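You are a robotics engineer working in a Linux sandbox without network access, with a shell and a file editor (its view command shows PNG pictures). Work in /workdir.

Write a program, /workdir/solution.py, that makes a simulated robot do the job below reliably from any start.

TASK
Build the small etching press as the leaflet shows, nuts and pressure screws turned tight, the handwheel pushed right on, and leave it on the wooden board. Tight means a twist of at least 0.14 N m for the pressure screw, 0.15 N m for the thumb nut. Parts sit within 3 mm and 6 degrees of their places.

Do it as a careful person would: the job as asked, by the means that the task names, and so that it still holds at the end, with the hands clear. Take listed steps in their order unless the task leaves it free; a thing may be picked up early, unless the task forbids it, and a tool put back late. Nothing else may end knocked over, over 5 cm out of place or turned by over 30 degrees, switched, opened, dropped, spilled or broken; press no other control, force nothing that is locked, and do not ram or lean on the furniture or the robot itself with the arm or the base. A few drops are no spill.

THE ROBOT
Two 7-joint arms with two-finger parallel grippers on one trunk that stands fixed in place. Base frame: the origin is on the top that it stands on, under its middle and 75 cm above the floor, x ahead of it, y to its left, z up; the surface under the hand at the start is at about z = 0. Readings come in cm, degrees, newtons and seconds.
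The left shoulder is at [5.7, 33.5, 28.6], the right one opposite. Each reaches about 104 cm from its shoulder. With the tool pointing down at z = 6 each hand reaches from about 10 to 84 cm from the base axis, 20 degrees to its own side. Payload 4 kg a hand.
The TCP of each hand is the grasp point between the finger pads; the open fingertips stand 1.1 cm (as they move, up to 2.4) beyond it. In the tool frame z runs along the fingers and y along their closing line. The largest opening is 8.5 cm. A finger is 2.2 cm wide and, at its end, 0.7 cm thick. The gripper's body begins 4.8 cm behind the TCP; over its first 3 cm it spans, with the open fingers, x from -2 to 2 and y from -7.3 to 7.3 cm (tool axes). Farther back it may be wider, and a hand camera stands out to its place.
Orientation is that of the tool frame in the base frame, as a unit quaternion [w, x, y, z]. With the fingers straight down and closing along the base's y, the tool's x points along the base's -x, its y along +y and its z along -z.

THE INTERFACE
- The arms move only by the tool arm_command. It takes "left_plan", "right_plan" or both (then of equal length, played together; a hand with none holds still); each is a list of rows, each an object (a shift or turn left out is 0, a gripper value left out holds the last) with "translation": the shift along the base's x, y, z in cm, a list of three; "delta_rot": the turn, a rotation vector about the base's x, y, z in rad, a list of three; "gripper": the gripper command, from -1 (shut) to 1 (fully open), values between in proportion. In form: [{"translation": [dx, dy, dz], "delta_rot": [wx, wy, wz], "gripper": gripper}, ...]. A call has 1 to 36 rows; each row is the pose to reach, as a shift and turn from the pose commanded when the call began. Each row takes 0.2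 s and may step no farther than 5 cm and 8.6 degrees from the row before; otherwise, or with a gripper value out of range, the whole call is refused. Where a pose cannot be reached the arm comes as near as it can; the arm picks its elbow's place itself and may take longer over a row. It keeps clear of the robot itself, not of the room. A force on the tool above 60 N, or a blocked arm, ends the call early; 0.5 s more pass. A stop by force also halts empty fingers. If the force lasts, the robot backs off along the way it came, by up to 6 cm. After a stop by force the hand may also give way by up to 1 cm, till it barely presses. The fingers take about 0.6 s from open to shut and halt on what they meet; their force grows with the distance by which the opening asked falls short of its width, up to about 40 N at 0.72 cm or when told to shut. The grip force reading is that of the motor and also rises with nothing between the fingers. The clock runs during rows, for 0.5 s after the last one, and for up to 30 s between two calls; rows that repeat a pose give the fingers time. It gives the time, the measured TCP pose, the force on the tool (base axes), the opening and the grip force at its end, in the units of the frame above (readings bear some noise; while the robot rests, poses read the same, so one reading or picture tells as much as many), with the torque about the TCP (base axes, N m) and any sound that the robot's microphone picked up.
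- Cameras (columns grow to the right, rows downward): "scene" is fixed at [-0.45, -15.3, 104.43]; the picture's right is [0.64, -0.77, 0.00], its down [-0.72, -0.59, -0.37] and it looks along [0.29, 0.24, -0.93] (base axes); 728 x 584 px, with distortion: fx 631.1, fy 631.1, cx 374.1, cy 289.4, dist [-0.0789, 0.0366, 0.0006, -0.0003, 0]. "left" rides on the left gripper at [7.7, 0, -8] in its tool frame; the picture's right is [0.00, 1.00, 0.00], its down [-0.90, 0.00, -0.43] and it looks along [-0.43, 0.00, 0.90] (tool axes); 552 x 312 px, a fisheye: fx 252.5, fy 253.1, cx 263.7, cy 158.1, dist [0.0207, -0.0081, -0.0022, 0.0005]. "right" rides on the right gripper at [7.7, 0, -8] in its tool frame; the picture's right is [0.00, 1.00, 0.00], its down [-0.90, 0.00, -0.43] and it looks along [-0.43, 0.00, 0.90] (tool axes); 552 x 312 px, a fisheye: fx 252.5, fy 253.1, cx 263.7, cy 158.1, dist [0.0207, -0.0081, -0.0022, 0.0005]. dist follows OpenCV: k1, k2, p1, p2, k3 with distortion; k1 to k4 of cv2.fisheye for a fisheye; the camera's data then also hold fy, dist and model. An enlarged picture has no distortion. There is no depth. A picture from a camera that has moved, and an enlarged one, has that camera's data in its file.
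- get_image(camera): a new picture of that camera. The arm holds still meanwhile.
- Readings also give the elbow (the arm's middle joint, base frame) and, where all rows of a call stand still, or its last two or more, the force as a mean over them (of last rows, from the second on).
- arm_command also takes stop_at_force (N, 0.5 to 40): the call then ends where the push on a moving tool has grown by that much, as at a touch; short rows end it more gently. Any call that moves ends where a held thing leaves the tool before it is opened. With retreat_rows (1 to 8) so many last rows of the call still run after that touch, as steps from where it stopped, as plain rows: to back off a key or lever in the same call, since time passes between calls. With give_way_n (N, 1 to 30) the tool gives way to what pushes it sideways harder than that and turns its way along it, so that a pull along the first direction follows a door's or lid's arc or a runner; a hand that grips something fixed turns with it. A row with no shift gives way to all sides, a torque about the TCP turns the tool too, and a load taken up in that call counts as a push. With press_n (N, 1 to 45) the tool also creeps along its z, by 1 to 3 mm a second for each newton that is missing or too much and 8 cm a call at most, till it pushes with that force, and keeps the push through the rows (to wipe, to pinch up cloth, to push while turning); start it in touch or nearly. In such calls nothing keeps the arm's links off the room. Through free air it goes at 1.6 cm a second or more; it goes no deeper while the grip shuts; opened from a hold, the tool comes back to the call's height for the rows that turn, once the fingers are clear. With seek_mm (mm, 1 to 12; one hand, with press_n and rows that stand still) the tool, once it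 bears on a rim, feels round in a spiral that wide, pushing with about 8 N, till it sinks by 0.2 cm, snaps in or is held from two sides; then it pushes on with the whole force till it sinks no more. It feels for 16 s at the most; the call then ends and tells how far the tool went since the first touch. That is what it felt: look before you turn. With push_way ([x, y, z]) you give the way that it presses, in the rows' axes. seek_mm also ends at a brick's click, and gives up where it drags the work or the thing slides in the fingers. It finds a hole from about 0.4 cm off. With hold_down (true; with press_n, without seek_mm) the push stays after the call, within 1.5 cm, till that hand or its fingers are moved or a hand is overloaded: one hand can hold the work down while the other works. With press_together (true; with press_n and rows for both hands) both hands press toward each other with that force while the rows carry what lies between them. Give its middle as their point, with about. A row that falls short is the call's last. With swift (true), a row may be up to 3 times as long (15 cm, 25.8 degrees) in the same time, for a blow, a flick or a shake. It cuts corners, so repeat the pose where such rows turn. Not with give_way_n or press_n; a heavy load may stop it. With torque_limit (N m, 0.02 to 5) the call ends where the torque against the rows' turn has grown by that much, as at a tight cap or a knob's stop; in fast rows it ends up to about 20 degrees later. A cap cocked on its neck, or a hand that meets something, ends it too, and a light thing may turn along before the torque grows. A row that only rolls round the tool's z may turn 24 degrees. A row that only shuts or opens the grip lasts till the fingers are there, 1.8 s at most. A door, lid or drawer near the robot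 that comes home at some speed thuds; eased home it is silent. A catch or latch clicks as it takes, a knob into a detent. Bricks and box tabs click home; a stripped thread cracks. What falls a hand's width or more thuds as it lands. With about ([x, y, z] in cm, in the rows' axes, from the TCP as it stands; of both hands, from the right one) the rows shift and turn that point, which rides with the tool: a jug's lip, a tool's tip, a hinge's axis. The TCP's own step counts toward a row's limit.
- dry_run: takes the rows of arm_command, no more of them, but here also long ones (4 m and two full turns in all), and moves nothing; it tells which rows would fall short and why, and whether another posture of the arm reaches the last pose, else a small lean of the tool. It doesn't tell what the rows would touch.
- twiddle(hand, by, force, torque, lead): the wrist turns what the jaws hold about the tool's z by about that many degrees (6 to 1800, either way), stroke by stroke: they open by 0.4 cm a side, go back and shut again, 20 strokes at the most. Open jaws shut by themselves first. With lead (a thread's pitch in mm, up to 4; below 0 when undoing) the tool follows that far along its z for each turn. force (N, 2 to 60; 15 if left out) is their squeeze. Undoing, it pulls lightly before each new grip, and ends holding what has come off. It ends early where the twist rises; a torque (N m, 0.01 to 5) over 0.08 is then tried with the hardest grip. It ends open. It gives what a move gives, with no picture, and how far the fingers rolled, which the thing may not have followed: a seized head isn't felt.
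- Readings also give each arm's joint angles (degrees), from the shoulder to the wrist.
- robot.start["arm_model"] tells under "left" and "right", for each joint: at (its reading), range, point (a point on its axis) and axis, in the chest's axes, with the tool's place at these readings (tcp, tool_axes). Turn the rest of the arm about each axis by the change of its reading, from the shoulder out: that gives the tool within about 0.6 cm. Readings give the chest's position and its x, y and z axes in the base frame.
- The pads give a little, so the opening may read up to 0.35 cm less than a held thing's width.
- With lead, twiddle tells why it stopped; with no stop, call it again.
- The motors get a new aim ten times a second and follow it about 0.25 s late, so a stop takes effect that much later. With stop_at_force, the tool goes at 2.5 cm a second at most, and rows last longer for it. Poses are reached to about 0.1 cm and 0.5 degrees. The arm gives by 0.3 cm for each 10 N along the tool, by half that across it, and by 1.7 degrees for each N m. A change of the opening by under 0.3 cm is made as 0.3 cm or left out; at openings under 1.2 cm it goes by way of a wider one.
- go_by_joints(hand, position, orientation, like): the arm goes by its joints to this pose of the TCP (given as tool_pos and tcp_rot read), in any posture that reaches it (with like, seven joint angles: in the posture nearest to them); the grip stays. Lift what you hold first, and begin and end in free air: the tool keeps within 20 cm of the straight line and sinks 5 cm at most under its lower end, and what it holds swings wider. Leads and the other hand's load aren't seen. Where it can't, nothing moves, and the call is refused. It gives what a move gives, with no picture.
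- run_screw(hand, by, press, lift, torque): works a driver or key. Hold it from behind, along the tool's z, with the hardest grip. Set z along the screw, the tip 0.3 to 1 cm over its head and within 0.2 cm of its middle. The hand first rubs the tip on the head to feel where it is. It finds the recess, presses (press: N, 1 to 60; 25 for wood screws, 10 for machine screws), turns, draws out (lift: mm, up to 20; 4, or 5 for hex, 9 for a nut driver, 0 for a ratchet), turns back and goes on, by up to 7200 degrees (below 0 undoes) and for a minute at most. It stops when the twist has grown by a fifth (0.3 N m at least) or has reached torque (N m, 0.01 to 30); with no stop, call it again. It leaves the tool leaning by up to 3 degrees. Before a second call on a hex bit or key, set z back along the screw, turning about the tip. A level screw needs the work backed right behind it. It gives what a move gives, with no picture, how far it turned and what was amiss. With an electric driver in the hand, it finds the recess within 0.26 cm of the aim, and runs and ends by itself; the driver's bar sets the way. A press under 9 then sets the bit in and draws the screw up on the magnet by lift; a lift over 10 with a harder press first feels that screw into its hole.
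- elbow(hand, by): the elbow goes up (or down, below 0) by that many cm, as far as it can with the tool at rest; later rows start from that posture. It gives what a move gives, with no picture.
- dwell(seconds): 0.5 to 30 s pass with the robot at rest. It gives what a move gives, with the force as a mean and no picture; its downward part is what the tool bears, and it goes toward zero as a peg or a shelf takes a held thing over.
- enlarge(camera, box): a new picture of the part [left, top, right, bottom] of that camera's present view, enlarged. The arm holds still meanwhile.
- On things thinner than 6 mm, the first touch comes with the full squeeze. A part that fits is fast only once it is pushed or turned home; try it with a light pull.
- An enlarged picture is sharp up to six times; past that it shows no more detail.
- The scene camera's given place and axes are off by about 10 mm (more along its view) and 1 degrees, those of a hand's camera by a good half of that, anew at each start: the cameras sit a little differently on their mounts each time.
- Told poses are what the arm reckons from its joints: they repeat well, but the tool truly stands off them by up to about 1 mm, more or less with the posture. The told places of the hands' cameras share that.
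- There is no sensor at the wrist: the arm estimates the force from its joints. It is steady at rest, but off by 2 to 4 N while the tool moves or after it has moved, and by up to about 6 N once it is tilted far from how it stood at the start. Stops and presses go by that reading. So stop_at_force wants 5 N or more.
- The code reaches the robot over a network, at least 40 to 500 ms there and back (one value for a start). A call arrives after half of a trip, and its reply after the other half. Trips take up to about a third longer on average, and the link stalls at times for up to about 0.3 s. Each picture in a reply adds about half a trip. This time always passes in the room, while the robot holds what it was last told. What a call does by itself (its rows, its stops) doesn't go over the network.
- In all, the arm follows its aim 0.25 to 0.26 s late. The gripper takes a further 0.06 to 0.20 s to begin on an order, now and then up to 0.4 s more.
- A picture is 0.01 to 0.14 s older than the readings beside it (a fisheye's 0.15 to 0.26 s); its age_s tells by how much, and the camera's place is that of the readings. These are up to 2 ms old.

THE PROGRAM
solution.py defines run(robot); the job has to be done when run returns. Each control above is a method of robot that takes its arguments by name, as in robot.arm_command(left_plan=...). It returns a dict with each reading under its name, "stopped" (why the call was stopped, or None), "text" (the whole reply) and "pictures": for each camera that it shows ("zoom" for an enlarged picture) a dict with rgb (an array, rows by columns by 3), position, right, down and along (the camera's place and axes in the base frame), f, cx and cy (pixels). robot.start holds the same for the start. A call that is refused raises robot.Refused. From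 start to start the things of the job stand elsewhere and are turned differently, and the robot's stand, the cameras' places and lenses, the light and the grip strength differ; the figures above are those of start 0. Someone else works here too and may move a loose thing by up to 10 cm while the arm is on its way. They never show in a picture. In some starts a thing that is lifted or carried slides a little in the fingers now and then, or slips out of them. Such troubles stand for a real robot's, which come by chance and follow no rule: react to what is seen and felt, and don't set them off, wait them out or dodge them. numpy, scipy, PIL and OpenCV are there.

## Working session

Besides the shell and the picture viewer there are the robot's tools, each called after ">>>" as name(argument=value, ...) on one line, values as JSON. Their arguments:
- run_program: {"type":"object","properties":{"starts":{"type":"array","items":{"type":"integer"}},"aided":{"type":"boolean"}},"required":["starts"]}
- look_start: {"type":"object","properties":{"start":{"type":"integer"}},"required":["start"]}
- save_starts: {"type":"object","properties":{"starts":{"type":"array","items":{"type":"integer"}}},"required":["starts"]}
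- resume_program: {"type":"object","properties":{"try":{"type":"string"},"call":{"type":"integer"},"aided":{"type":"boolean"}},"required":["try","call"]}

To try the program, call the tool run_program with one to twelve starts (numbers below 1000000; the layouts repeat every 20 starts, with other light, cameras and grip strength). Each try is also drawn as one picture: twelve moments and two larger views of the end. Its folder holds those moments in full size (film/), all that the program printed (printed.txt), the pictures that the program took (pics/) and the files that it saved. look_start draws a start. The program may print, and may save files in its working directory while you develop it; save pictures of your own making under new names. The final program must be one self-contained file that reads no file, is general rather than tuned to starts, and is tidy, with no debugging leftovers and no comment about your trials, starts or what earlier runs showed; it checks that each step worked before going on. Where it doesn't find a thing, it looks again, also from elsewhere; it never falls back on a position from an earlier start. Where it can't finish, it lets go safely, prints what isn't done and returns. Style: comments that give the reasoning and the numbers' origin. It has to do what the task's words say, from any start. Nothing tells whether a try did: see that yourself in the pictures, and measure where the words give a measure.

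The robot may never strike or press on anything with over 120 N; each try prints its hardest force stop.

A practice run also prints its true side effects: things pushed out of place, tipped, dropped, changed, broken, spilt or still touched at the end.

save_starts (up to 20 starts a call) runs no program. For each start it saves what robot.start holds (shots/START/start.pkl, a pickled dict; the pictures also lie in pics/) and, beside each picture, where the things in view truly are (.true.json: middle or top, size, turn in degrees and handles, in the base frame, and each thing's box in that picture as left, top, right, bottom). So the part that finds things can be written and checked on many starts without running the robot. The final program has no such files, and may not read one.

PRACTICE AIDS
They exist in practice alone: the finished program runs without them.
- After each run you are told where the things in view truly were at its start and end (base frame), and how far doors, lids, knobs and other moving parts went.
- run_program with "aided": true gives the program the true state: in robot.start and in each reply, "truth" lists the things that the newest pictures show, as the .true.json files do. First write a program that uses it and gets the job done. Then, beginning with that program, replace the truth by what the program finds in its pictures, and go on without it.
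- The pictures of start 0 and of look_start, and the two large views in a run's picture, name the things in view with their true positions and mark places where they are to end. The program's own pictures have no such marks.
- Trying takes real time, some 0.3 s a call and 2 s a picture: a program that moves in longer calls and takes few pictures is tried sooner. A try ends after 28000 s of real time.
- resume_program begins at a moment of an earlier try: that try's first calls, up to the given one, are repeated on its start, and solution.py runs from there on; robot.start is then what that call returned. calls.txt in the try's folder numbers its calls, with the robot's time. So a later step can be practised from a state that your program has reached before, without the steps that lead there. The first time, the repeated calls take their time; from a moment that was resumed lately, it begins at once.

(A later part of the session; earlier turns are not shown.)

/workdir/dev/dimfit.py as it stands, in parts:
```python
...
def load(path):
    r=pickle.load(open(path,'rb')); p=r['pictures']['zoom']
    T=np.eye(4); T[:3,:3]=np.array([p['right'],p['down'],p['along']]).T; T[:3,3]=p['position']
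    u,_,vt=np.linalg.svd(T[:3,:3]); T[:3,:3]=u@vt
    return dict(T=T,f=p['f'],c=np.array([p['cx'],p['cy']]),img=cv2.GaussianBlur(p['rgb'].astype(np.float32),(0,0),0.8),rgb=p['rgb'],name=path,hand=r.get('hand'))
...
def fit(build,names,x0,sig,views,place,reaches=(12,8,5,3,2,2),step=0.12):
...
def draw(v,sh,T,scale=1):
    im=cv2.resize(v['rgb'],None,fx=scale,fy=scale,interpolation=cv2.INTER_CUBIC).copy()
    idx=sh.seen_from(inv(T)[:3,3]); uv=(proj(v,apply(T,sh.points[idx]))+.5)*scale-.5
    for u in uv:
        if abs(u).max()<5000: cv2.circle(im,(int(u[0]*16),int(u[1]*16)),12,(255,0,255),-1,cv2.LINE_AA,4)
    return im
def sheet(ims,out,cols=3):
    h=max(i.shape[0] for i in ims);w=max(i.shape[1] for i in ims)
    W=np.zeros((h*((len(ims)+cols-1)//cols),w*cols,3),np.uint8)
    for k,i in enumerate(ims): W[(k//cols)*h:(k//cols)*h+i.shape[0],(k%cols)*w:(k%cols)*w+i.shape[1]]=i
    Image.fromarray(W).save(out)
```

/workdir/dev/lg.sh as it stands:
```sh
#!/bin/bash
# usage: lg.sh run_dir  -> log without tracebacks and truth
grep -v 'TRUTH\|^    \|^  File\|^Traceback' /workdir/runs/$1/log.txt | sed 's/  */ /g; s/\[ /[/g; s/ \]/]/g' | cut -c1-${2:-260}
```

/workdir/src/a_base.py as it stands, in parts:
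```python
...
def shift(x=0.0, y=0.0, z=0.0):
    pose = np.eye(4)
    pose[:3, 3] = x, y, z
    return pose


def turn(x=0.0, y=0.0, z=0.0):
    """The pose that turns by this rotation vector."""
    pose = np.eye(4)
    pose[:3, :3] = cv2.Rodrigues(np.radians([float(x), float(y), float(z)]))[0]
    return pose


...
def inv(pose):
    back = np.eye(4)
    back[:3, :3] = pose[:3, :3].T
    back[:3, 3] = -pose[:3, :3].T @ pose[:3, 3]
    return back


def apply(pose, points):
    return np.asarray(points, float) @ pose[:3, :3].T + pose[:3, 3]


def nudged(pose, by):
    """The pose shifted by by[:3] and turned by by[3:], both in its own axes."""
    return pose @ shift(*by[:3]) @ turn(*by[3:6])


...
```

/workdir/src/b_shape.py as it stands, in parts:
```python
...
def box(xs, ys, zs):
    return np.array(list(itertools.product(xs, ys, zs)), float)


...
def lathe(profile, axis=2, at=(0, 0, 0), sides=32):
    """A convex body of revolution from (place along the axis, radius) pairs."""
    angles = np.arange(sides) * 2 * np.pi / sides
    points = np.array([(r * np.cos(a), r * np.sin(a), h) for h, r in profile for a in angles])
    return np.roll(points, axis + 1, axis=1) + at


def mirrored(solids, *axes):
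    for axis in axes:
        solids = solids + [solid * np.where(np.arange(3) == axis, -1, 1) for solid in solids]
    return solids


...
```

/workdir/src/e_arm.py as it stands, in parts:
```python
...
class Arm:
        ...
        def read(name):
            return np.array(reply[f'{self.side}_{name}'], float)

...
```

View /tmp/a.png

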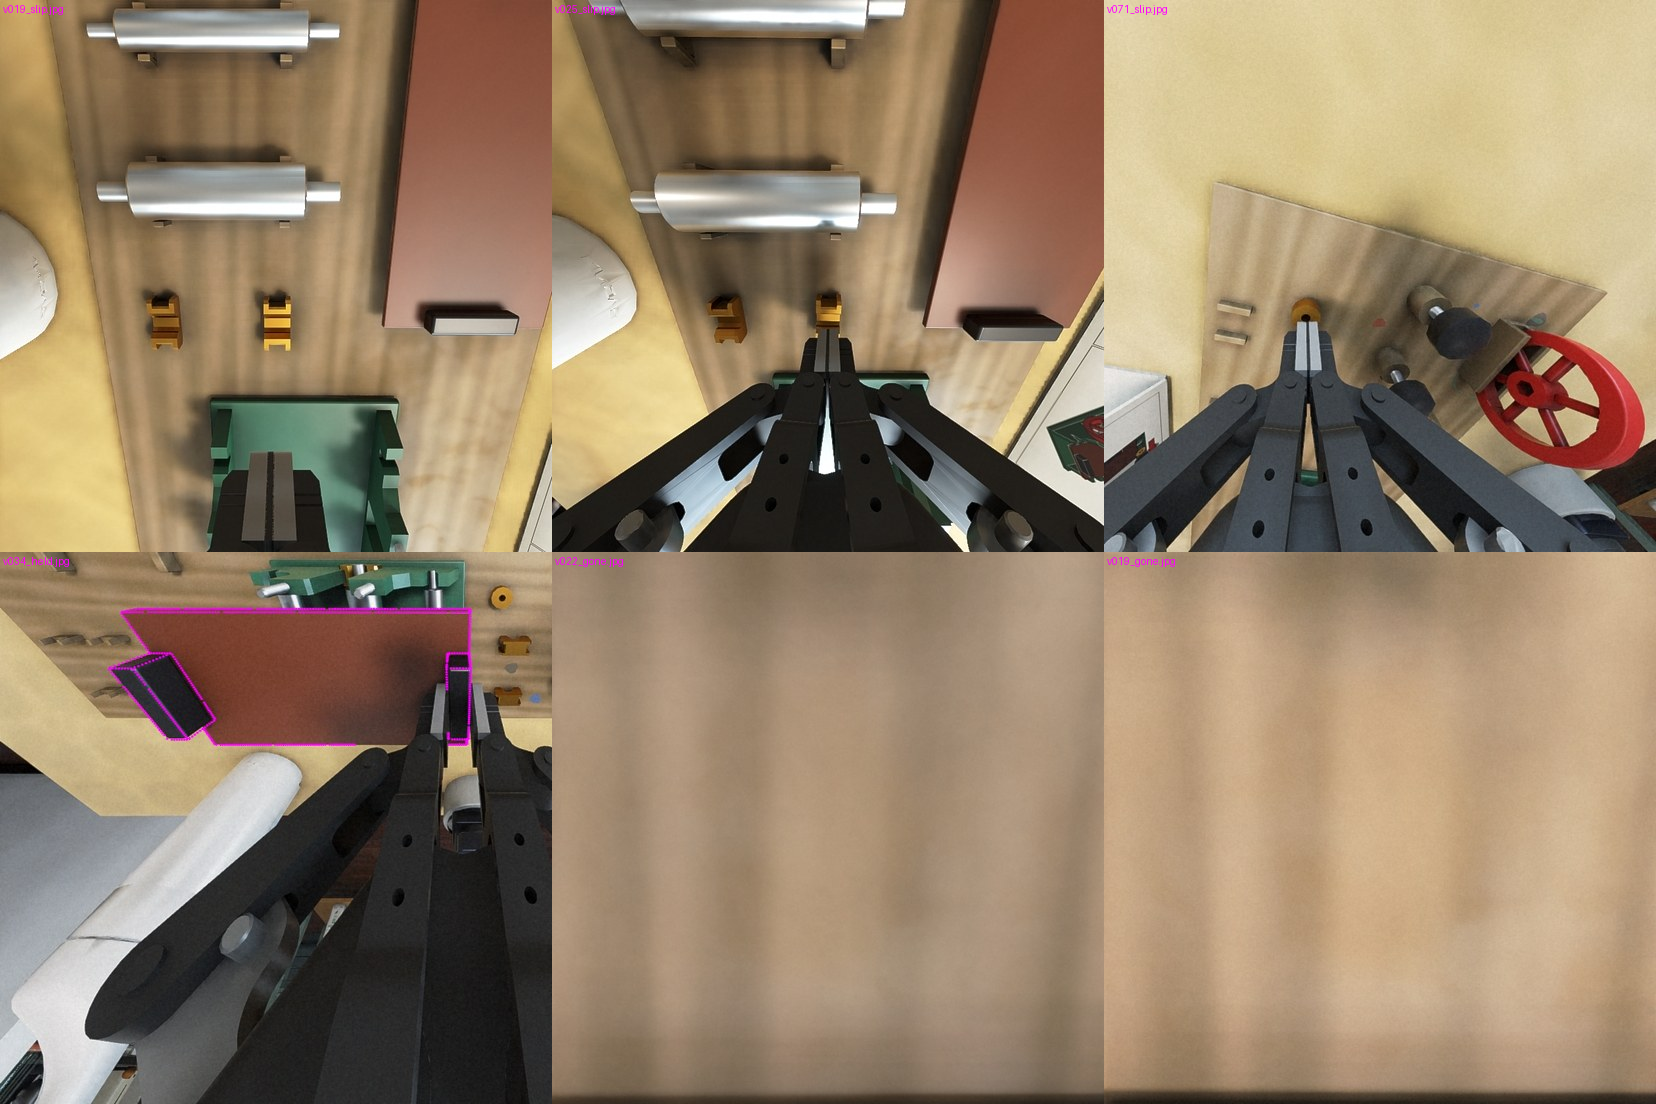

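```bash
cd /workdir && cat dev/dimfit.py; for n in 21 22 23 24 25 26 27; do dev/lg.sh 014_start$n 220 | awk '/STATE 5/{f=1} /STATE 6/{f=0} f' | grep 'take\|held\|measure'; done
```

```text
import pickle,sys
exec(open('/workdir/src/a_base.py').read()); exec(open('/workdir/dev/b_shape_old.py').read())
from PIL import Image
def load(path):
    r=pickle.load(open(path,'rb')); p=r['pictures']['zoom']
    T=np.eye(4); T[:3,:3]=np.array([p['right'],p['down'],p['along']]).T; T[:3,3]=p['position']
    u,_,vt=np.linalg.svd(T[:3,:3]); T[:3,:3]=u@vt
    return dict(T=T,f=p['f'],c=np.array([p['cx'],p['cy']]),img=cv2.GaussianBlur(p['rgb'].astype(np.float32),(0,0),0.8),rgb=p['rgb'],name=path,hand=r.get('hand'))
def proj(v,P): return v['c']+v['f']*P[:,:2]/P[:,2:]
def offsets(v,uv,t,reach):
    n=np.c_[-t[:,1],t[:,0]]; s=np.arange(-reach-2,reach+2.01,0.5)
    prof=0
    for k in(-2,0,2):
        q=(uv+k*t)[:,None]+s[None,:,None]*n[:,None]
        prof=prof+cv2.remap(v['img'],q.astype(np.float32),None,cv2.INTER_LINEAR,borderMode=cv2.BORDER_REPLICATE)/3
    g=np.linalg.norm(prof[:,2:]-prof[:,:-2],axis=2); s=s[1:-1]
    pk=(g[:,1:-1]>=g[:,2:])&(g[:,1:-1]>g[:,:-2])
    val=pk*np.minimum(g[:,1:-1],12+0.1*g[:,1:-1])*np.exp(-(s[1:-1]/reach)**2)
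    k=val.argmax(1)+1; i=np.arange(len(k))
    a,b,c=g[i,k-1],g[i,k],g[i,k+1]
    d=s[k]+0.5*0.5*(a-c)/np.minimum(a-2*b+c,-1e-6)
    w=np.clip((b-2.5)/6,0,1)*(val.max(1)>0)
    return n,np.where(w>0,d,0),w
def fit(build,names,x0,sig,views,place,reaches=(12,8,5,3,2,2),step=0.12):
    # build(dict)->(solids,loops,bulk); place(dict,view)->model-in-camera
    x=np.array(x0,float); D=lambda x:dict(zip(names,x))
    for reach in reaches:
        sh=Shape(*build(D(x)),step=step); obs=[]
        for v in views:
            T=place(D(x),v); idx=sh.seen_from(inv(T)[:3,3])
            uv=proj(v,apply(T,sh.points[idx])); t=proj(v,apply(T,sh.points[idx]+.01*sh.ways[idx]))-uv
            L=np.linalg.norm(t,axis=1); t/=L[:,None]+1e-9
            h,w_=v['img'].shape[:2]; ok=(uv>4).all(1)&(uv<[w_-4,h-4]).all(1)&(L>0.002*v['f']/norm(T[:3,3]))
            idx,uv,t=idx[ok],uv[ok],t[ok]
            if len(idx)==0: continue
            n,d,w=offsets(v,uv,t,reach); obs.append((v,idx,uv,n,d,w))
        def res(x):
            s,l,b=build(D(x)); C=np.vstack([*s,*l,*b]); a,b=C[sh.ends.T]; P=a+(b-a)*sh.parts[:,None]
            return np.concatenate([((proj(v,apply(place(D(x),v),P[idx]))-uv)*n).sum(1)-d for v,idx,uv,n,d,w in obs])
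        W=np.concatenate([o[5] for o in obs]); r=res(x)
        J=np.array([(res(x+1e-4*e)-r)/1e-4 for e in np.eye(len(x))]).T; dx=np.zeros(len(x))
        for it in range(8):
            w=W/(1+((r+J@dx)/(reach/4))**2)/4
            H=J.T@(J*w[:,None])+np.diag(1/np.array(sig)**2)
            dx=-np.linalg.solve(H,J.T@(w*r)+(x-x0)/np.array(sig)**2)
        x=x+dx
    r=res(x); print('n',len(r),'good',np.mean((abs(r)<1)&(W>0)).round(2),'med',np.median(abs(r[W>.5])).round(2))
    sd=np.sqrt(np.diag(np.linalg.inv(H)))
    return D(x),D(sd),sh
def draw(v,sh,T,scale=1):
    im=cv2.resize(v['rgb'],None,fx=scale,fy=scale,interpolation=cv2.INTER_CUBIC).copy()
    idx=sh.seen_from(inv(T)[:3,3]); uv=(proj(v,apply(T,sh.points[idx]))+.5)*scale-.5
    for u in uv:
        if abs(u).max()<5000: cv2.circle(im,(int(u[0]*16),int(u[1]*16)),12,(255,0,255),-1,cv2.LINE_AA,4)
    return im
def sheet(ims,out,cols=3):
    h=max(i.shape[0] for i in ims);w=max(i.shape[1] for i in ims)
    W=np.zeros((h*((len(ims)+cols-1)//cols),w*cols,3),np.uint8)
    for k,i in enumerate(ims): W[(k//cols)*h:(k//cols)*h+i.shape[0],(k%cols)*w:(k%cols)*w+i.shape[1]]=i
    Image.fromarray(W).save(out)
[221|504s] take [36.272 24.532 2.036] [-0.42 -0.21 0.] -> v039_take
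[230|518s] held [26.781 1.109 11.988] [0.63 -0.18 179.5] 0.738 slid [-0.053 -0.076 0.079] [0.11 -0.06 0.04] -> v040_held
[242|535s] measure [26.694 1.011 4.736] [-0.3 0.43 -0.01] 0.783 [-0.088 -0.097 3.867] [-0.34 0.4 0.08] -> v041_measure
[218|429s] take [36.235 24.508 2.03] [-0.35 -0.17 -0.09] -> v039_take
[227|442s] held [26.819 1.043 12.089] [-0.34 0.61 -179.86] 0.730 slid [-0.011 -0.037 0.078] [0.16 -0.33 -0.14] -> v040_held
[238|455s] measure [26.826 1.038 4.763] [0.18 0.11 -0.13] 0.793 [0.052 -0.017 3.858] [0.15 0.04 -0.12] -> v041_measure
[184|344s] take [41.3 24.567 2.032] [-0.38 -0.3 0.05] -> v033_take
[194|358s] held [31.918 1.106 11.991] [-0.73 0.04 -179.99] 0.718 slid [0.019 -0.075 0.073] [0.03 -0.46 -0.01] -> v034_held
[204|370s] measure [31.808 1.137 4.725] [0.07 0.18 0.03] 0.806 [-0.044 0.075 3.814] [-0.03 0.2 0.11] -> v035_measure
[197|375s] take [41.336 19.569 2.054] [-0.09 -0.13 -0.19] -> v034_take
[206|388s] held [31.861 -3.894 11.957] [0.09 0.66 -179.65] 0.671 slid [0.047 -0.04 0.105] [0.19 -0.05 -0.12] -> v035_held
[218|403s] measure [31.756 -3.915 4.724] [0.27 0.13 0.23] 0.783 [-0.054 0.015 3.822] [0.16 0.06 0.32] -> v036_measure
[191|371s] take [41.306 29.754 2.029] [-0.28 -0.06 -0.13] -> v033_take
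[200|384s] held [31.762 6.195 12.011] [-0.86 0.34 -179.72] 0.720 slid [-0.042 -0.057 0.081] [0.1 -0.44 -0.05] -> v034_held
[212|400s] measure [31.76 6.126 4.733] [-0.08 -0.03 -0.1] 0.783 [0.01 -0.028 3.854] [-0.15 -0.14 -0.2] -> v035_measure
[192|372s] take [41.322 29.563 2.036] [-0.47 -0.17 0.11] -> v033_take
[202|387s] held [31.67 6.181 11.93] [-0.93 -0.22 -179.68] 0.729 slid [-0.064 -0.074 0.07] [-0.14 -0.36 -0.08] -> v034_held
[214|403s] measure [31.729 6.041 4.803] [-0.31 0.02 0.44] 0.818 [-0.059 -0.1 3.925] [-0.36 -0.02 0.34] -> v035_measure
[199|470s] take [41.323 34.587 2.047] [-0.21 -0.09 -0.18] -> v033_take
[208|486s] held [31.773 11.129 11.353] [-0.21 -0.36 -179.7] 0.781 slid [-0.026 -0.038 0.664] [-0.57 -0.02 -0.07] -> v034_held
[220|506s] measure [31.81 11.085 4.737] [0.12 -0.08 -0.37] 0.792 [-0.015 -0.001 3.869] [0.09 -0.06 -0.32] -> v035_measure
```

```bash
cd /workdir && python3 -c "
import json
for t in json.load(open('shots/0/pics/000_scene.true.json'))['things']:
    if t['name'] in ('press bed','handwheel','wooden board','upper roller'): print(t)" && cat > dev/fit2.py <<'EOF'
exec(open('/workdir/dev/dimfit.py').read())
import glob
np.set_printoptions(suppress=True, precision=3, linewidth=170)
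def ld(p):
    d=pickle.load(open(p,'rb')); q=d['data']
    return dict(T=d['pose'],f=q['f'],c=np.array([q['cx'],q['cy']]),img=cv2.GaussianBlur(q['rgb'].astype(np.float32),(0,0),0.8),rgb=q['rgb'],name=p,P=d['poses'][0] if d['poses'] else None,tool=d['tool'])
def run(build,dims,views,sigs,out,reaches=(8,5,3,2,2),step=0.12,show=6,scale=1):
    names=list(dims); x0=[dims[k][0] for k in dims]; sig=[dims[k][1] for k in dims]
    for i,v in enumerate(views):
        v['i']=i
        for j in range(6): names.append(f'p{i}_{j}'); x0.append(0); sig.append(v.get('sig',sigs)[j])
    place=lambda d,v: inv(v['T'])@nudged(v['P'],[d[f"p{v['i']}_{j}"] for j in range(6)])
    d,sd,sh=fit(build,names,np.array(x0,float),sig,views,place,reaches,step)
    print({k:(round(float(d[k]),3),round(float(sd[k]),3)) for k in dims})
    for v in views: print(v['name'][-34:], nudged(v['P'],[d[f"p{v['i']}_{j}"] for j in range(6)])[:3,3], np.array([d[f"p{v['i']}_{j}"] for j in range(6)]))
    sheet([draw(v,sh,place(d,v),scale) for v in views[:show]],out)
    return d
EOF
cat > /tmp/f1.py <<'EOF'
exec(open('/workdir/dev/fit2.py').read())
R='/workdir/runs/014_start'
views=[]
for n,k in ((21,39),(22,39),(23,33),(24,34),(25,33),(26,33),(27,33)):
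    v=ld(f'{R}{n}/v{k+2:03d}_measure.pkl'); v['P'][2,3]=4.9; views.append(v)
    v=ld(f'{R}{n}/v{k:03d}_take.pkl'); v['P'][2,3]=2.1; views.append(v)
    v=ld(f'{R}{n}/v{k+1:03d}_held.pkl'); v['sig']=[.3,.3,.3,1,1,1]; views.append(v)
def build(d):
    return [box((-d['w'],d['w']),(-d['l'],d['l']),(0,d['t']))]+mirrored([box((-d['hw'],d['hw']),(d['h0'],d['h1']),(d['t'],d['hz']))],1),[],[]
run(build,dict(w=(4.9,.3),l=(9,.3),t=(.6,.2),hw=(2.5,.3),h0=(7.8,.3),h1=(9,.3),hz=(2.2,.2)),views,[.3,.3,.04,.3,.3,1],'/tmp/a.png')
EOF
python3 /tmp/f1.py
```

```text
{'name': 'wooden board', 'top': [32.8, 11.1, 0.0], 'size': [82.0, 30.0], 'yaw': -90.0}
{'name': 'upper roller', 'centre': [27.6, -10.9, 3.4], 'size': [3.6, 3.6, 16.0], 'yaw': -90.0, 'tilt': 90, 'foot_top_z': [1.6, 5.2], 'box': [429, 351, 492, 428]}
{'name': 'press bed', 'centre': [41.3, 34.6, 3.2], 'size': [18.0, 9.8, 2.2], 'yaw': -90.0, 'tilt': 0, 'foot_top_z': [2.1, 4.3], 'box': [259, 138, 365, 227]}
{'name': 'handwheel', 'centre': [23.8, -20.9, 4.9], 'size': [8.0, 7.9, 1.8], 'yaw': -90.0, 'tilt': 90, 'foot_top_z': [1.0, 8.9], 'box': [476, 426, 522, 466]}
n 19550 good 0.81 med 0.3
{'w': (5.042, 0.007), 'l': (9.219, 0.011), 't': (0.047, 0.015), 'hw': (2.508, 0.005), 'h0': (8.072, 0.01), 'h1': (9.187, 0.011), 'hz': (1.67, 0.015)}
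/runs/014_start21/v041_measure.pkl [26.48   1.207  4.899] [-0.214  0.195 -0.001  0.303 -0.363 -0.185]
dir/runs/014_start21/v039_take.pkl [36.063 24.841  2.098] [-0.209  0.309  0.001  0.101 -0.028  0.117]
dir/runs/014_start21/v040_held.pkl [26.712  1.286 12.356] [ 0.073 -0.177  0.367  0.267 -0.143  0.391]
/runs/014_start22/v041_measure.pkl [26.642  1.271  4.917] [-0.184  0.232  0.016  0.072 -0.061 -0.061]
dir/runs/014_start22/v039_take.pkl [36.049 24.802  2.112] [-0.186  0.293  0.015  0.044  0.141  0.286]
dir/runs/014_start22/v040_held.pkl [26.764  1.234 12.453] [ 0.055 -0.194  0.362  0.166 -0.335  0.139]
/runs/014_start23/v035_measure.pkl [31.637  1.361  4.892] [-0.172  0.225 -0.009 -0.008 -0.209 -0.095]
dir/runs/014_start23/v033_take.pkl [41.148 24.767  2.105] [-0.152  0.201  0.008 -0.067  0.385 -0.052]
dir/runs/014_start23/v034_held.pkl [31.854  1.294 12.332] [ 0.067 -0.189  0.341  0.24  -0.34   0.113]
/runs/014_start24/v036_measure.pkl [31.577 -3.675  4.87 ] [-0.178  0.241 -0.032 -0.071 -0.115 -0.018]
dir/runs/014_start24/v034_take.pkl [41.152 19.88   2.107] [-0.185  0.31   0.008 -0.076  0.062  0.362]
dir/runs/014_start24/v035_held.pkl [31.797 -3.704 12.316] [ 0.062 -0.193  0.358  0.289 -0.254  0.259]
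/runs/014_start25/v035_measure.pkl [31.576  6.336  4.879] [-0.184  0.21  -0.021  0.161 -0.016 -0.126]
dir/runs/014_start25/v033_take.pkl [41.112 29.983  2.124] [-0.194  0.228  0.026  0.257 -0.006  0.197]
dir/runs/014_start25/v034_held.pkl [31.694  6.4   12.335] [ 0.071 -0.207  0.323  0.215 -0.616  0.143]
/runs/014_start26/v035_measure.pkl [31.538  6.244  4.923] [-0.189  0.204  0.024  0.376 -0.05  -0.096]
dir/runs/014_start26/v033_take.pkl [41.125 29.876  2.09 ] [-0.196  0.313 -0.007  0.117  0.002  0.082]
dir/runs/014_start26/v034_held.pkl [31.559  6.371 12.272] [ 0.114 -0.19   0.342  0.163  0.008  0.315]
/runs/014_start27/v035_measure.pkl [31.606 11.326  4.882] [-0.206  0.239 -0.018 -0.021 -0.091 -0.035]
dir/runs/014_start27/v033_take.pkl [41.129 34.865  2.135] [-0.195  0.278  0.037  0.054  0.121  0.263]
dir/runs/014_start27/v034_held.pkl [31.723 11.328 11.723] [ 0.05  -0.198  0.37   0.494 -0.43   0.213]
```

View /tmp/a.png

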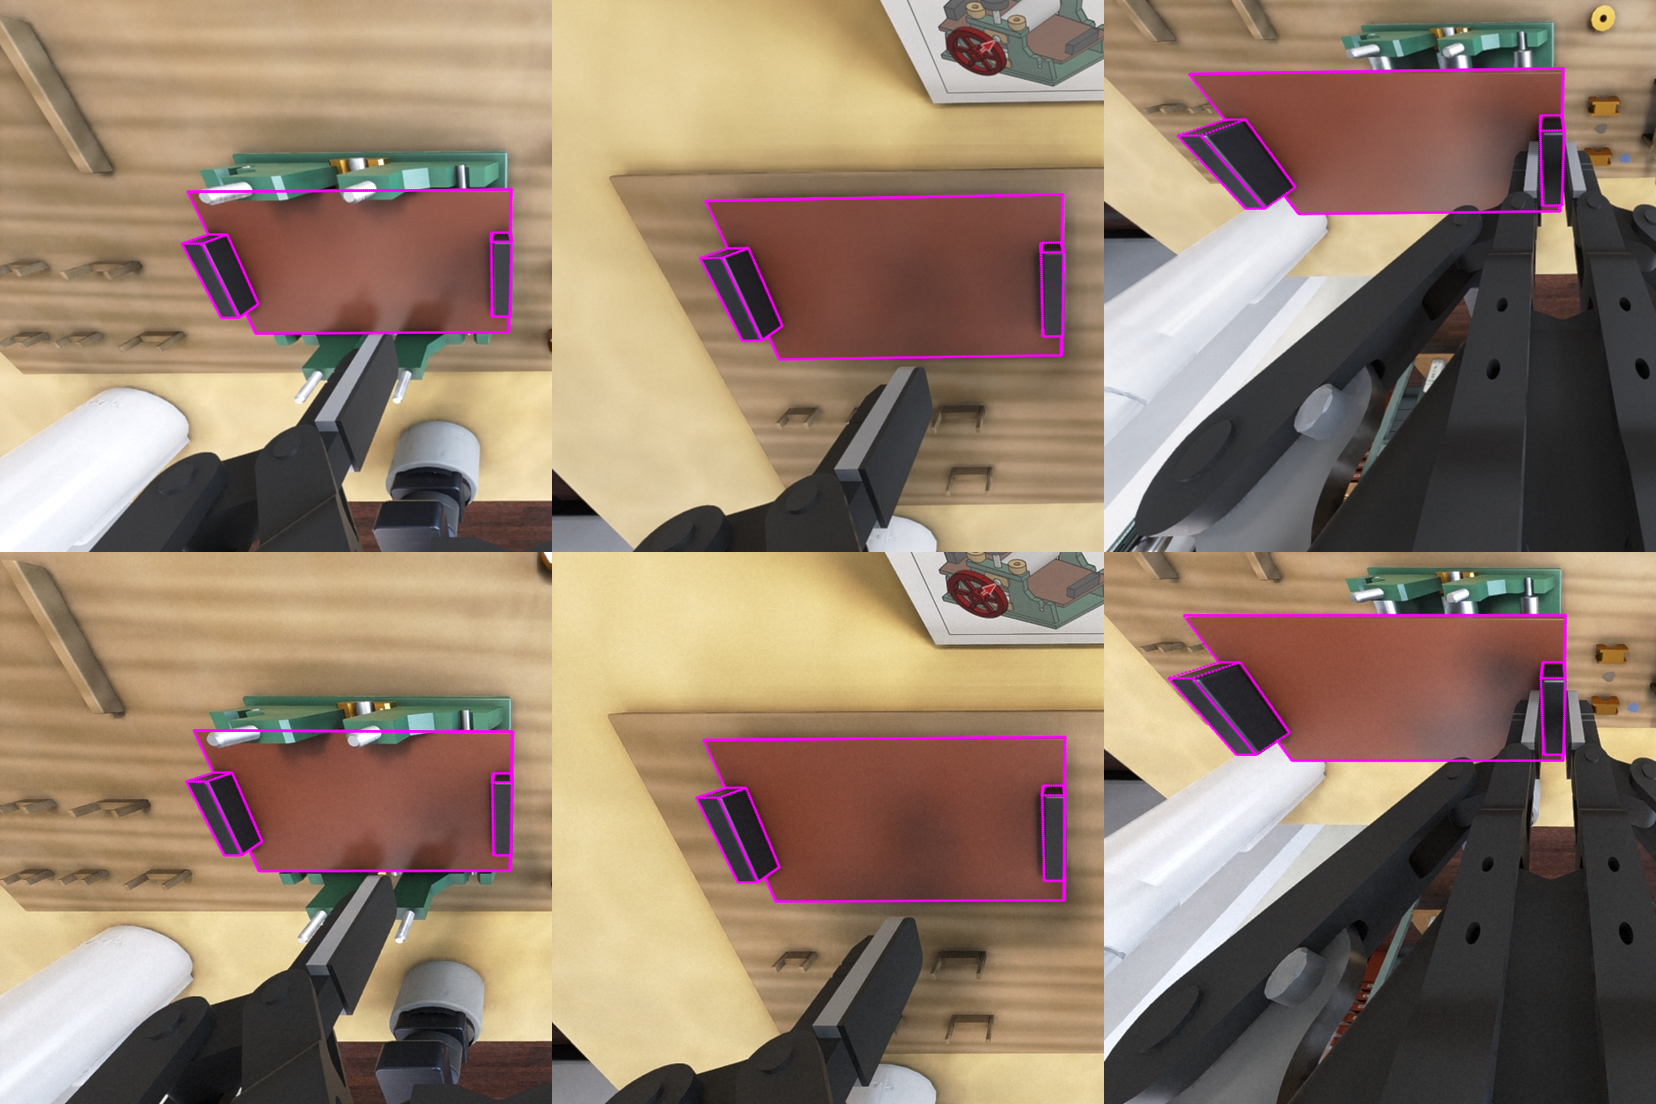

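```bash
cd /workdir && cat > /tmp/f1.py <<'EOF'
exec(open('/workdir/dev/fit2.py').read())
R='/workdir/runs/014_start'
views=[]
for n,k in ((21,39),(22,39),(23,33),(24,34),(25,33),(26,33),(27,33)):
    v=ld(f'{R}{n}/v{k+2:03d}_measure.pkl'); v['P'][2,3]=4.9; views.append(v)
    v=ld(f'{R}{n}/v{k:03d}_take.pkl'); v['P'][2,3]=2.1; views.append(v)
    v=ld(f'{R}{n}/v{k+1:03d}_held.pkl'); v['sig']=[.3,.3,.3,1,1,1]; views.append(v)
def build(d):
    return mirrored([box((-d['hw'],d['hw']),(d['h0'],d['h1']),(.6,d['hz']))],1),[np.array([(-d['w'],-d['l'],.6),(d['w'],-d['l'],.6),(d['w'],d['l'],.6),(-d['w'],d['l'],.6)])],[box((-4.8,4.8),(-8.9,8.9),(0,.59))]
run(build,dict(w=(4.9,.3),l=(9,.3),hw=(2.5,.3),h0=(7.8,.3),h1=(9,.3),hz=(2.2,.2)),views,[.3,.3,.04,.3,.3,1],'/tmp/a.png')
views=[]
for p in ('22/v124_held','25/v096_held','27/v099_held','22/v123_take','25/v095_take','27/v098_take','25/v098_measure','27/v101_measure'): views.append(ld(R+p+'.pkl'))
sheet([cv2.resize(v['rgb'],None,fx=1.5,fy=1.5,interpolation=cv2.INTER_CUBIC) for v in (views[1],views[4],views[6],views[2])],'/tmp/b.png',2)
views=[]
for n in range(20,30):
    v=ld(sorted(glob.glob(f'{R}{n}/v*_board.pkl'))[-1]); s=pickle.load(open(f'{R}{n}/state0.pkl','rb')); v['P']=s['frame']@shift(1); views.append(v)
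def build(d): return [box((-d['w'],d['w']),(-d['l'],d['l']),(-.9,0))],[],[]
run(build,dict(w=(14.5,1),l=(39,2)),views,[.3,.3,.01,.01,.01,.3],'/tmp/c.png',step=0.5)
EOF
python3 /tmp/f1.py
```

```text
n 14808 good 0.8 med 0.3
{'w': (4.885, 0.004), 'l': (8.934, 0.008), 'hw': (2.426, 0.004), 'h0': (7.815, 0.007), 'h1': (8.905, 0.008), 'hz': (2.171, 0.005)}
/runs/014_start21/v041_measure.pkl [26.735  0.949  4.87 ] [ 0.041 -0.062 -0.03   0.169 -0.341 -0.142]
dir/runs/014_start21/v039_take.pkl [36.307 24.585  2.089] [ 0.034  0.053 -0.011  0.041 -0.024  0.117]
dir/runs/014_start21/v040_held.pkl [26.945  1.024 12.113] [-0.164  0.083  0.127  0.295 -0.143  0.415]
/runs/014_start22/v041_measure.pkl [26.904  0.957  4.903] [ 0.079 -0.081  0.003  0.124 -0.118 -0.101]
dir/runs/014_start22/v039_take.pkl [36.294 24.529  2.102] [0.059 0.021 0.002 0.003 0.137 0.259]
dir/runs/014_start22/v040_held.pkl [27.006  0.958 12.214] [-0.187  0.084  0.126  0.196 -0.328  0.172]
/runs/014_start23/v035_measure.pkl [31.889  1.117  4.878] [ 0.081 -0.019 -0.021 -0.064 -0.186 -0.065]
dir/runs/014_start23/v033_take.pkl [41.363 24.533  2.105] [ 0.063 -0.033  0.005 -0.111  0.156  0.229]
dir/runs/014_start23/v034_held.pkl [32.095  1.053 12.119] [-0.176  0.053  0.129  0.301 -0.348  0.148]
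/runs/014_start24/v036_measure.pkl [31.853 -4.005  4.895] [ 0.096 -0.091 -0.005  0.107 -0.146 -0.101]
dir/runs/014_start24/v034_take.pkl [41.408 19.572  2.136] [0.072 0.003 0.036 0.159 0.038 0.244]
dir/runs/014_start24/v035_held.pkl [32.055 -3.975 12.13 ] [-0.194  0.081  0.174  0.323 -0.244  0.293]
/runs/014_start25/v035_measure.pkl [31.843  6.058  4.872] [ 0.084 -0.067 -0.028  0.079 -0.005 -0.061]
dir/runs/014_start25/v033_take.pkl [41.371 29.71   2.131] [ 0.066 -0.045  0.03   0.266  0.005  0.159]
dir/runs/014_start25/v034_held.pkl [31.96   6.094 12.148] [-0.195  0.101  0.139  0.24  -0.431  0.189]
/runs/014_start26/v035_measure.pkl [31.774  5.973  4.905] [ 0.044 -0.069  0.005  0.291 -0.049 -0.077]
dir/runs/014_start26/v033_take.pkl [41.351 29.608  2.086] [ 0.029  0.044 -0.014  0.112  0.031  0.05 ]
dir/runs/014_start26/v034_held.pkl [31.781  6.092 12.044] [-0.109  0.089  0.115  0.171  0.024  0.314]
/runs/014_start27/v035_measure.pkl [31.881 11.035  4.869] [ 0.071 -0.05  -0.031 -0.017 -0.118 -0.036]
dir/runs/014_start27/v033_take.pkl [41.365 34.603  2.113] [0.041 0.017 0.013 0.149 0.044 0.048]
dir/runs/014_start27/v034_held.pkl [31.983 11.047 11.52 ] [-0.209  0.084  0.167  0.533 -0.375  0.263]
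n 4280 good 0.94 med 0.19
{'w': (14.437, 0.009), 'l': (38.895, 0.014)}
ir/runs/014_start20/v013_board.pkl [32.87  11.222  0.899] [ 0.053  0.102 -0.001  0.    -0.    -0.103]
ir/runs/014_start21/v013_board.pkl [27.766  1.024  0.899] [ 0.023 -0.028 -0.001  0.    -0.    -0.068]
ir/runs/014_start22/v013_board.pkl [27.736  0.966  0.9  ] [-0.018 -0.079  0.    -0.     0.    -0.179]
ir/runs/014_start23/v013_board.pkl [32.894  1.147  0.9  ] [ 0.049  0.098  0.     0.    -0.    -0.035]
ir/runs/014_start24/v013_board.pkl [32.796 -3.89   0.9  ] [ 0.01   0.029 -0.     0.     0.    -0.084]
ir/runs/014_start25/v013_board.pkl [32.65   6.132  0.9  ] [-0.112  0.043 -0.     0.     0.    -0.087]
ir/runs/014_start26/v013_board.pkl [32.786  6.204  0.899] [-0.003  0.107 -0.001  0.    -0.    -0.096]
ir/runs/014_start27/v013_board.pkl [32.831 11.156  0.901] [ 0.008  0.038  0.001  0.    -0.    -0.087]
ir/runs/014_start28/v013_board.pkl [32.801  6.144  0.901] [-0.025  0.039  0.001 -0.    -0.    -0.057]
ir/runs/014_start29/v013_board.pkl [27.855 16.187  0.9  ] [ 0.054  0.096 -0.     0.    -0.     0.012]
```

View /tmp/b.png

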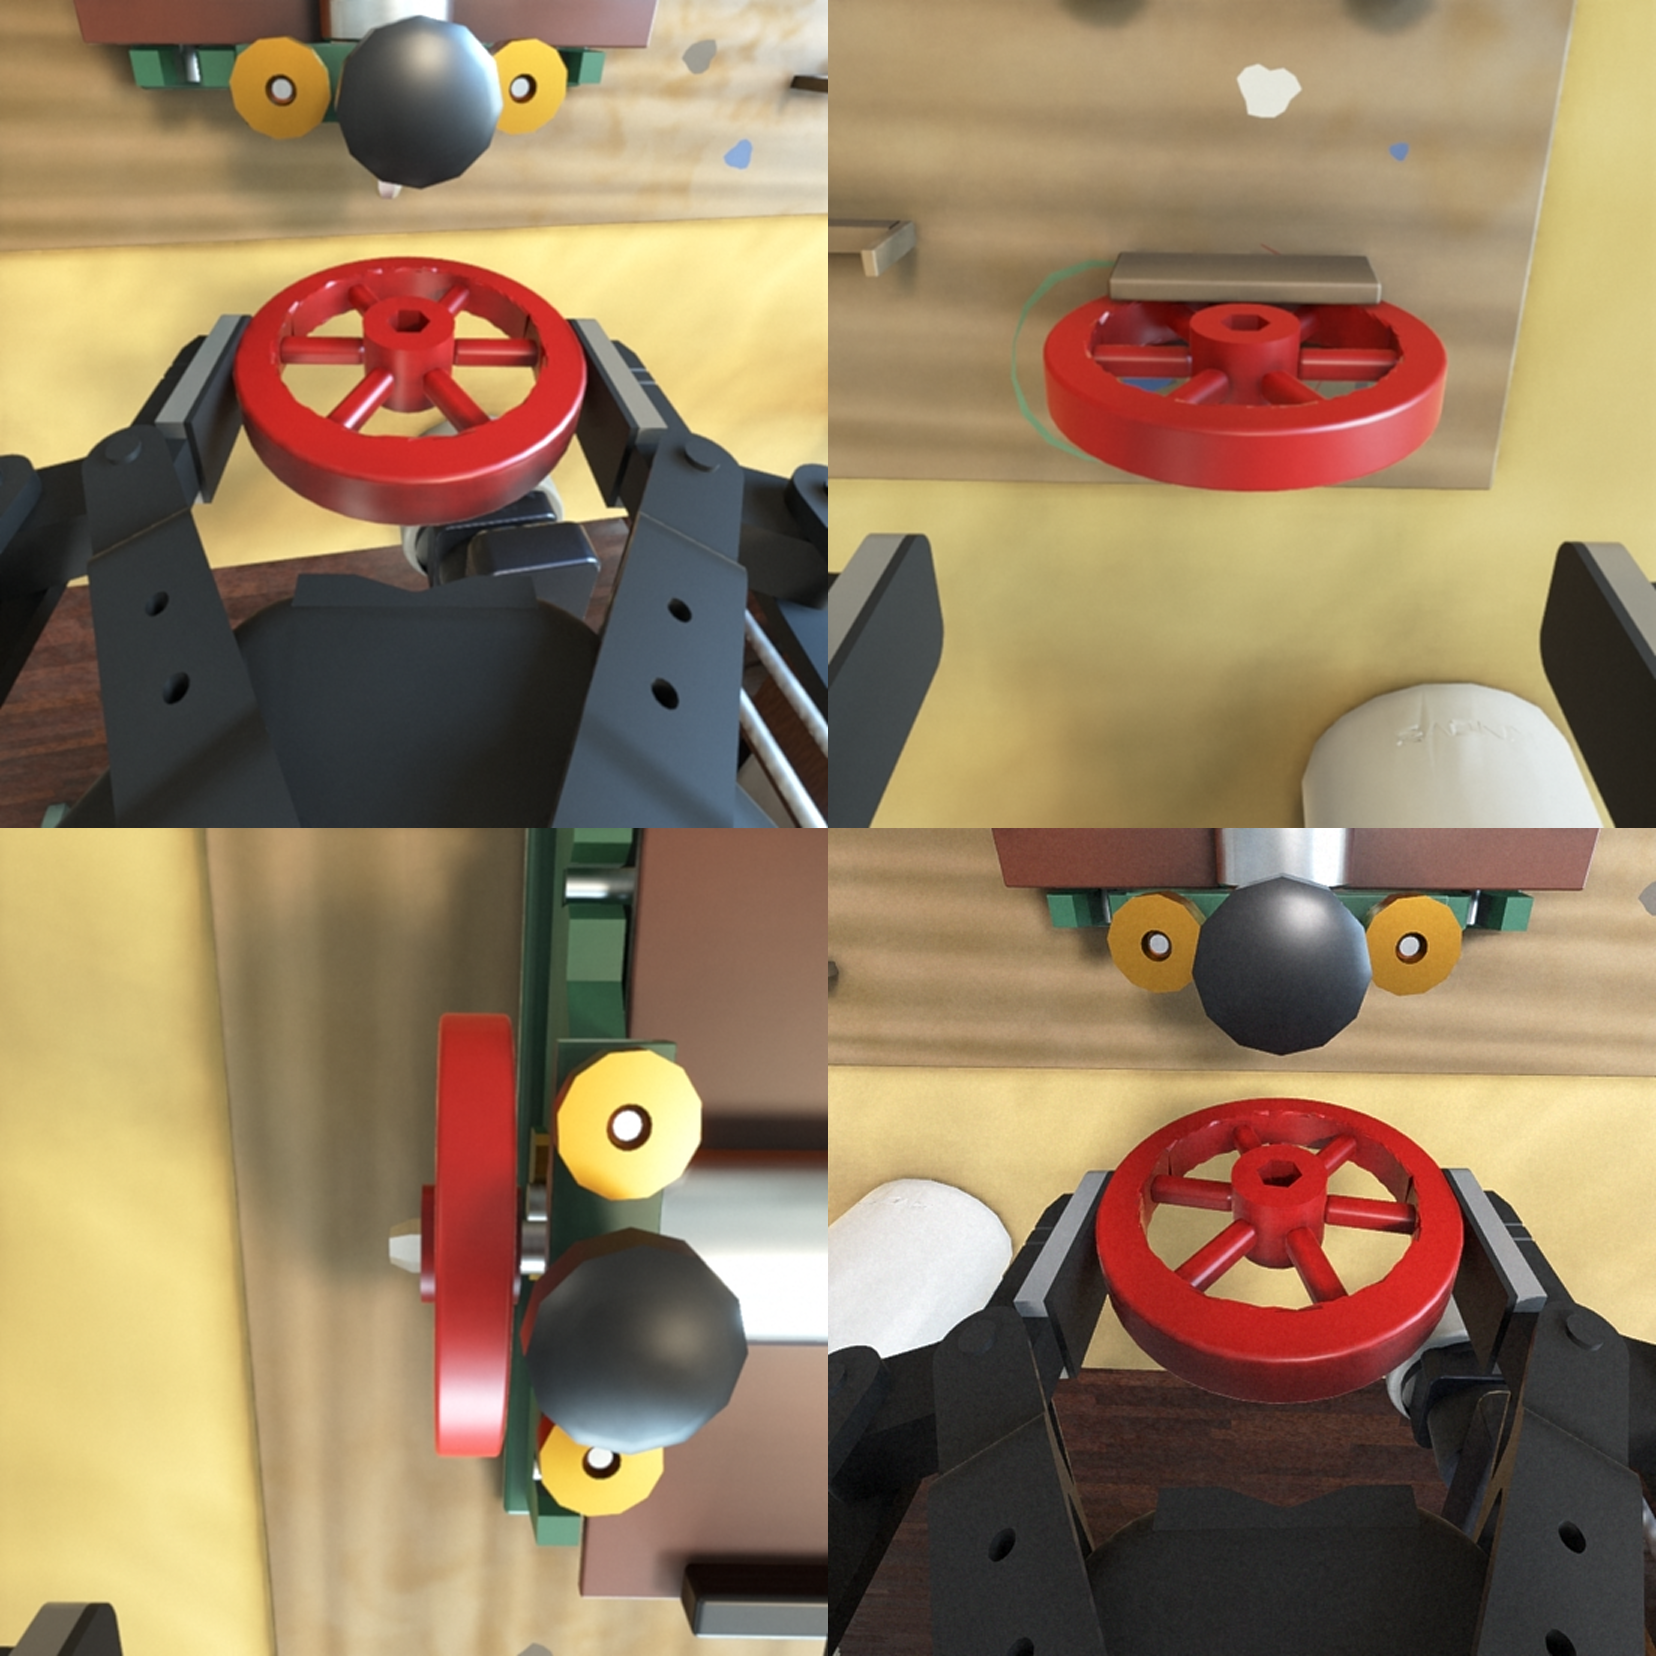

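```bash
cd /workdir && cat > /tmp/f1.py <<'EOF'
exec(open('/workdir/dev/fit2.py').read())
R='/workdir/runs/014_start'
def rounded(xs,ys,zs,r):
    arc=[(math.cos(a),math.sin(a),0) for a in np.radians([0,30,60])]
    ways=np.array([np.roll(w,k) for w in arc for k in range(3)])
    corners=box(xs,ys,zs); out=np.sign(corners-corners.mean(0))
    return (corners[:,None]+out[:,None]*r*(ways-1)).reshape(-1,3)
views=[]
for n,k in ((21,39),(23,33),(24,34),(25,33),(27,33)):
    v=ld(f'{R}{n}/v{k+2:03d}_measure.pkl'); v['P'][2,3]=4.9; views.append(v)
    v=ld(f'{R}{n}/v{k:03d}_take.pkl'); v['P'][2,3]=2.1; views.append(v)
    v=ld(f'{R}{n}/v{k+1:03d}_held.pkl'); v['sig']=[.3,.3,.3,1,1,1]; views.append(v)
def build(d):
    return [rounded((-d['w'],d['w']),(-d['l'],d['l']),(0,.6),d['r'])]+mirrored([rounded((-d['hw'],d['hw']),(d['h0'],d['h1']),(.6,d['hz']),d['hr'])],1),[],[]
run(build,dict(w=(4.9,.3),l=(9,.3),hw=(2.5,.3),h0=(7.8,.3),h1=(9,.3),hz=(2.2,.2),r=(.08,.02),hr=(.1,.03)),views,[.3,.3,.04,.3,.3,1],'/tmp/a.png',reaches=(5,3,2,2))
views=[]
for p in ('22/v124_held','25/v096_held','27/v099_held','22/v123_take','25/v095_take','27/v098_take','25/v098_measure','27/v101_measure'):
    v=ld(R+p+'.pkl'); views.append(v)
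def build(d):
    t,R_,f=d['t'],d['R'],d['f']
    prof=[(t,d['ri'])]+[(t-f+f*math.cos(a),R_-f+f*math.sin(a)) for a in np.radians([0,30,60,90])]
    piece=[(s*x,r*math.cos(a),r*math.sin(a)) for s in (-1,1) for x,r in prof for a in np.radians([0,10])]
    spoke=lathe([(1.0,d['s']),(3.2,d['s'])],1,sides=12)
    return [lathe([(-d['hl'],d['hr']),(d['hl'],d['hr'])],0,sides=24)]+[apply(turn(x=a),piece) for a in range(0,360,10)]+[apply(turn(x=a),spoke) for a in range(0,360,60)],[lathe([(x,d['hx'])],0,sides=6) for x in (-d['hl'],d['hl'])],[]
run(build,dict(t=(.6,.1),R=(4,.01),f=(.12,.04),ri=(3.05,.2),s=(.3,.1),hl=(.9,.05),hr=(1.1,.1),hx=(.52,.1)),views,[.3,.3,.3,2,1,1],'/tmp/b.png',reaches=(6,4,3,2,2))
EOF
time python3 /tmp/f1.py
```

```text
n 9976 good 0.84 med 0.26
{'w': (4.871, 0.007), 'l': (8.953, 0.01), 'hw': (2.458, 0.006), 'h0': (7.813, 0.009), 'h1': (8.951, 0.01), 'hz': (2.165, 0.009), 'r': (0.066, 0.012), 'hr': (0.108, 0.01)}
/runs/014_start21/v041_measure.pkl [26.725  0.966  4.884] [ 0.03  -0.045 -0.016  0.069 -0.169 -0.023]
dir/runs/014_start21/v039_take.pkl [36.281 24.607  2.086] [ 0.008  0.075 -0.014  0.103  0.127  0.004]
dir/runs/014_start21/v040_held.pkl [26.848  1.061 12.089] [-0.067  0.047  0.102  0.002 -0.091  0.01 ]
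/runs/014_start23/v035_measure.pkl [31.873  1.131  4.895] [ 0.064 -0.006 -0.004 -0.133 -0.022  0.038]
dir/runs/014_start23/v033_take.pkl [41.319 24.544  2.092] [ 0.018 -0.023 -0.008  0.056  0.234  0.025]
dir/runs/014_start23/v034_held.pkl [31.981  1.072 12.1  ] [-0.062  0.034  0.11   0.058 -0.103  0.026]
/runs/014_start24/v036_measure.pkl [31.807 -3.958  4.888] [ 0.051 -0.043 -0.012  0.029 -0.107 -0.082]
dir/runs/014_start24/v034_take.pkl [41.347 19.606  2.119] [0.011 0.037 0.019 0.224 0.072 0.181]
dir/runs/014_start24/v035_held.pkl [31.927 -3.939 12.075] [-0.065  0.045  0.119 -0.006 -0.064  0.066]
/runs/014_start25/v035_measure.pkl [31.817  6.069  4.882] [ 0.058 -0.056 -0.018  0.031  0.116  0.007]
dir/runs/014_start25/v033_take.pkl [41.333 29.729  2.127] [ 0.028 -0.025  0.027  0.313  0.091  0.06 ]
dir/runs/014_start25/v034_held.pkl [31.832  6.142 12.116] [-0.068  0.052  0.106 -0.035 -0.125 -0.002]
/runs/014_start27/v035_measure.pkl [31.869 11.039  4.892] [ 0.059 -0.045 -0.008 -0.158  0.041  0.134]
dir/runs/014_start27/v033_take.pkl [41.324 34.614  2.114] [0.    0.028 0.014 0.144 0.066 0.184]
dir/runs/014_start27/v034_held.pkl [31.85  11.076 11.485] [-0.076  0.054  0.131  0.234 -0.048  0.043]
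n 4502 good 0.87 med 0.27
{'t': (0.599, 0.004), 'R': (4.003, 0.009), 'f': (0.131, 0.016), 'ri': (3.113, 0.009), 's': (0.335, 0.003), 'hl': (0.9, 0.005), 'hr': (1.1, 0.005), 'hx': (0.514, 0.01)}
dir/runs/014_start22/v124_held.pkl [15.605  1.237 12.324] [ 0.073  0.01   0.073 -3.151 -0.138 -0.23 ]
dir/runs/014_start25/v096_held.pkl [20.459  6.111 12.422] [ 0.054  0.002  0.056 -0.575 -0.365 -0.132]
dir/runs/014_start27/v099_held.pkl [20.681 11.133 12.349] [ 0.044 -0.005  0.027 -0.017  0.126  0.144]
dir/runs/014_start22/v123_take.pkl [ 18.789 -30.866   4.957] [ 0.043  0.024  0.082 -0.014 -0.179  0.39 ]
dir/runs/014_start25/v095_take.pkl [ 23.831 -25.973   4.941] [ 0.028  0.005  0.073  0.003 -0.217  0.272]
dir/runs/014_start27/v098_take.pkl [ 23.788 -20.921   4.92 ] [ 0.038 -0.004  0.047 -0.019 -0.241  0.09 ]
/runs/014_start25/v098_measure.pkl [24.207  6.177  7.395] [ 0.002  0.041  0.163 -0.023 -0.06   0.03 ]
/runs/014_start27/v101_measure.pkl [24.234 11.256  7.339] [-0.001  0.039  0.125 -0.003  0.064 -0.037]
real	0m6.994s
user	0m10.948s
sys	0m0.403s
```

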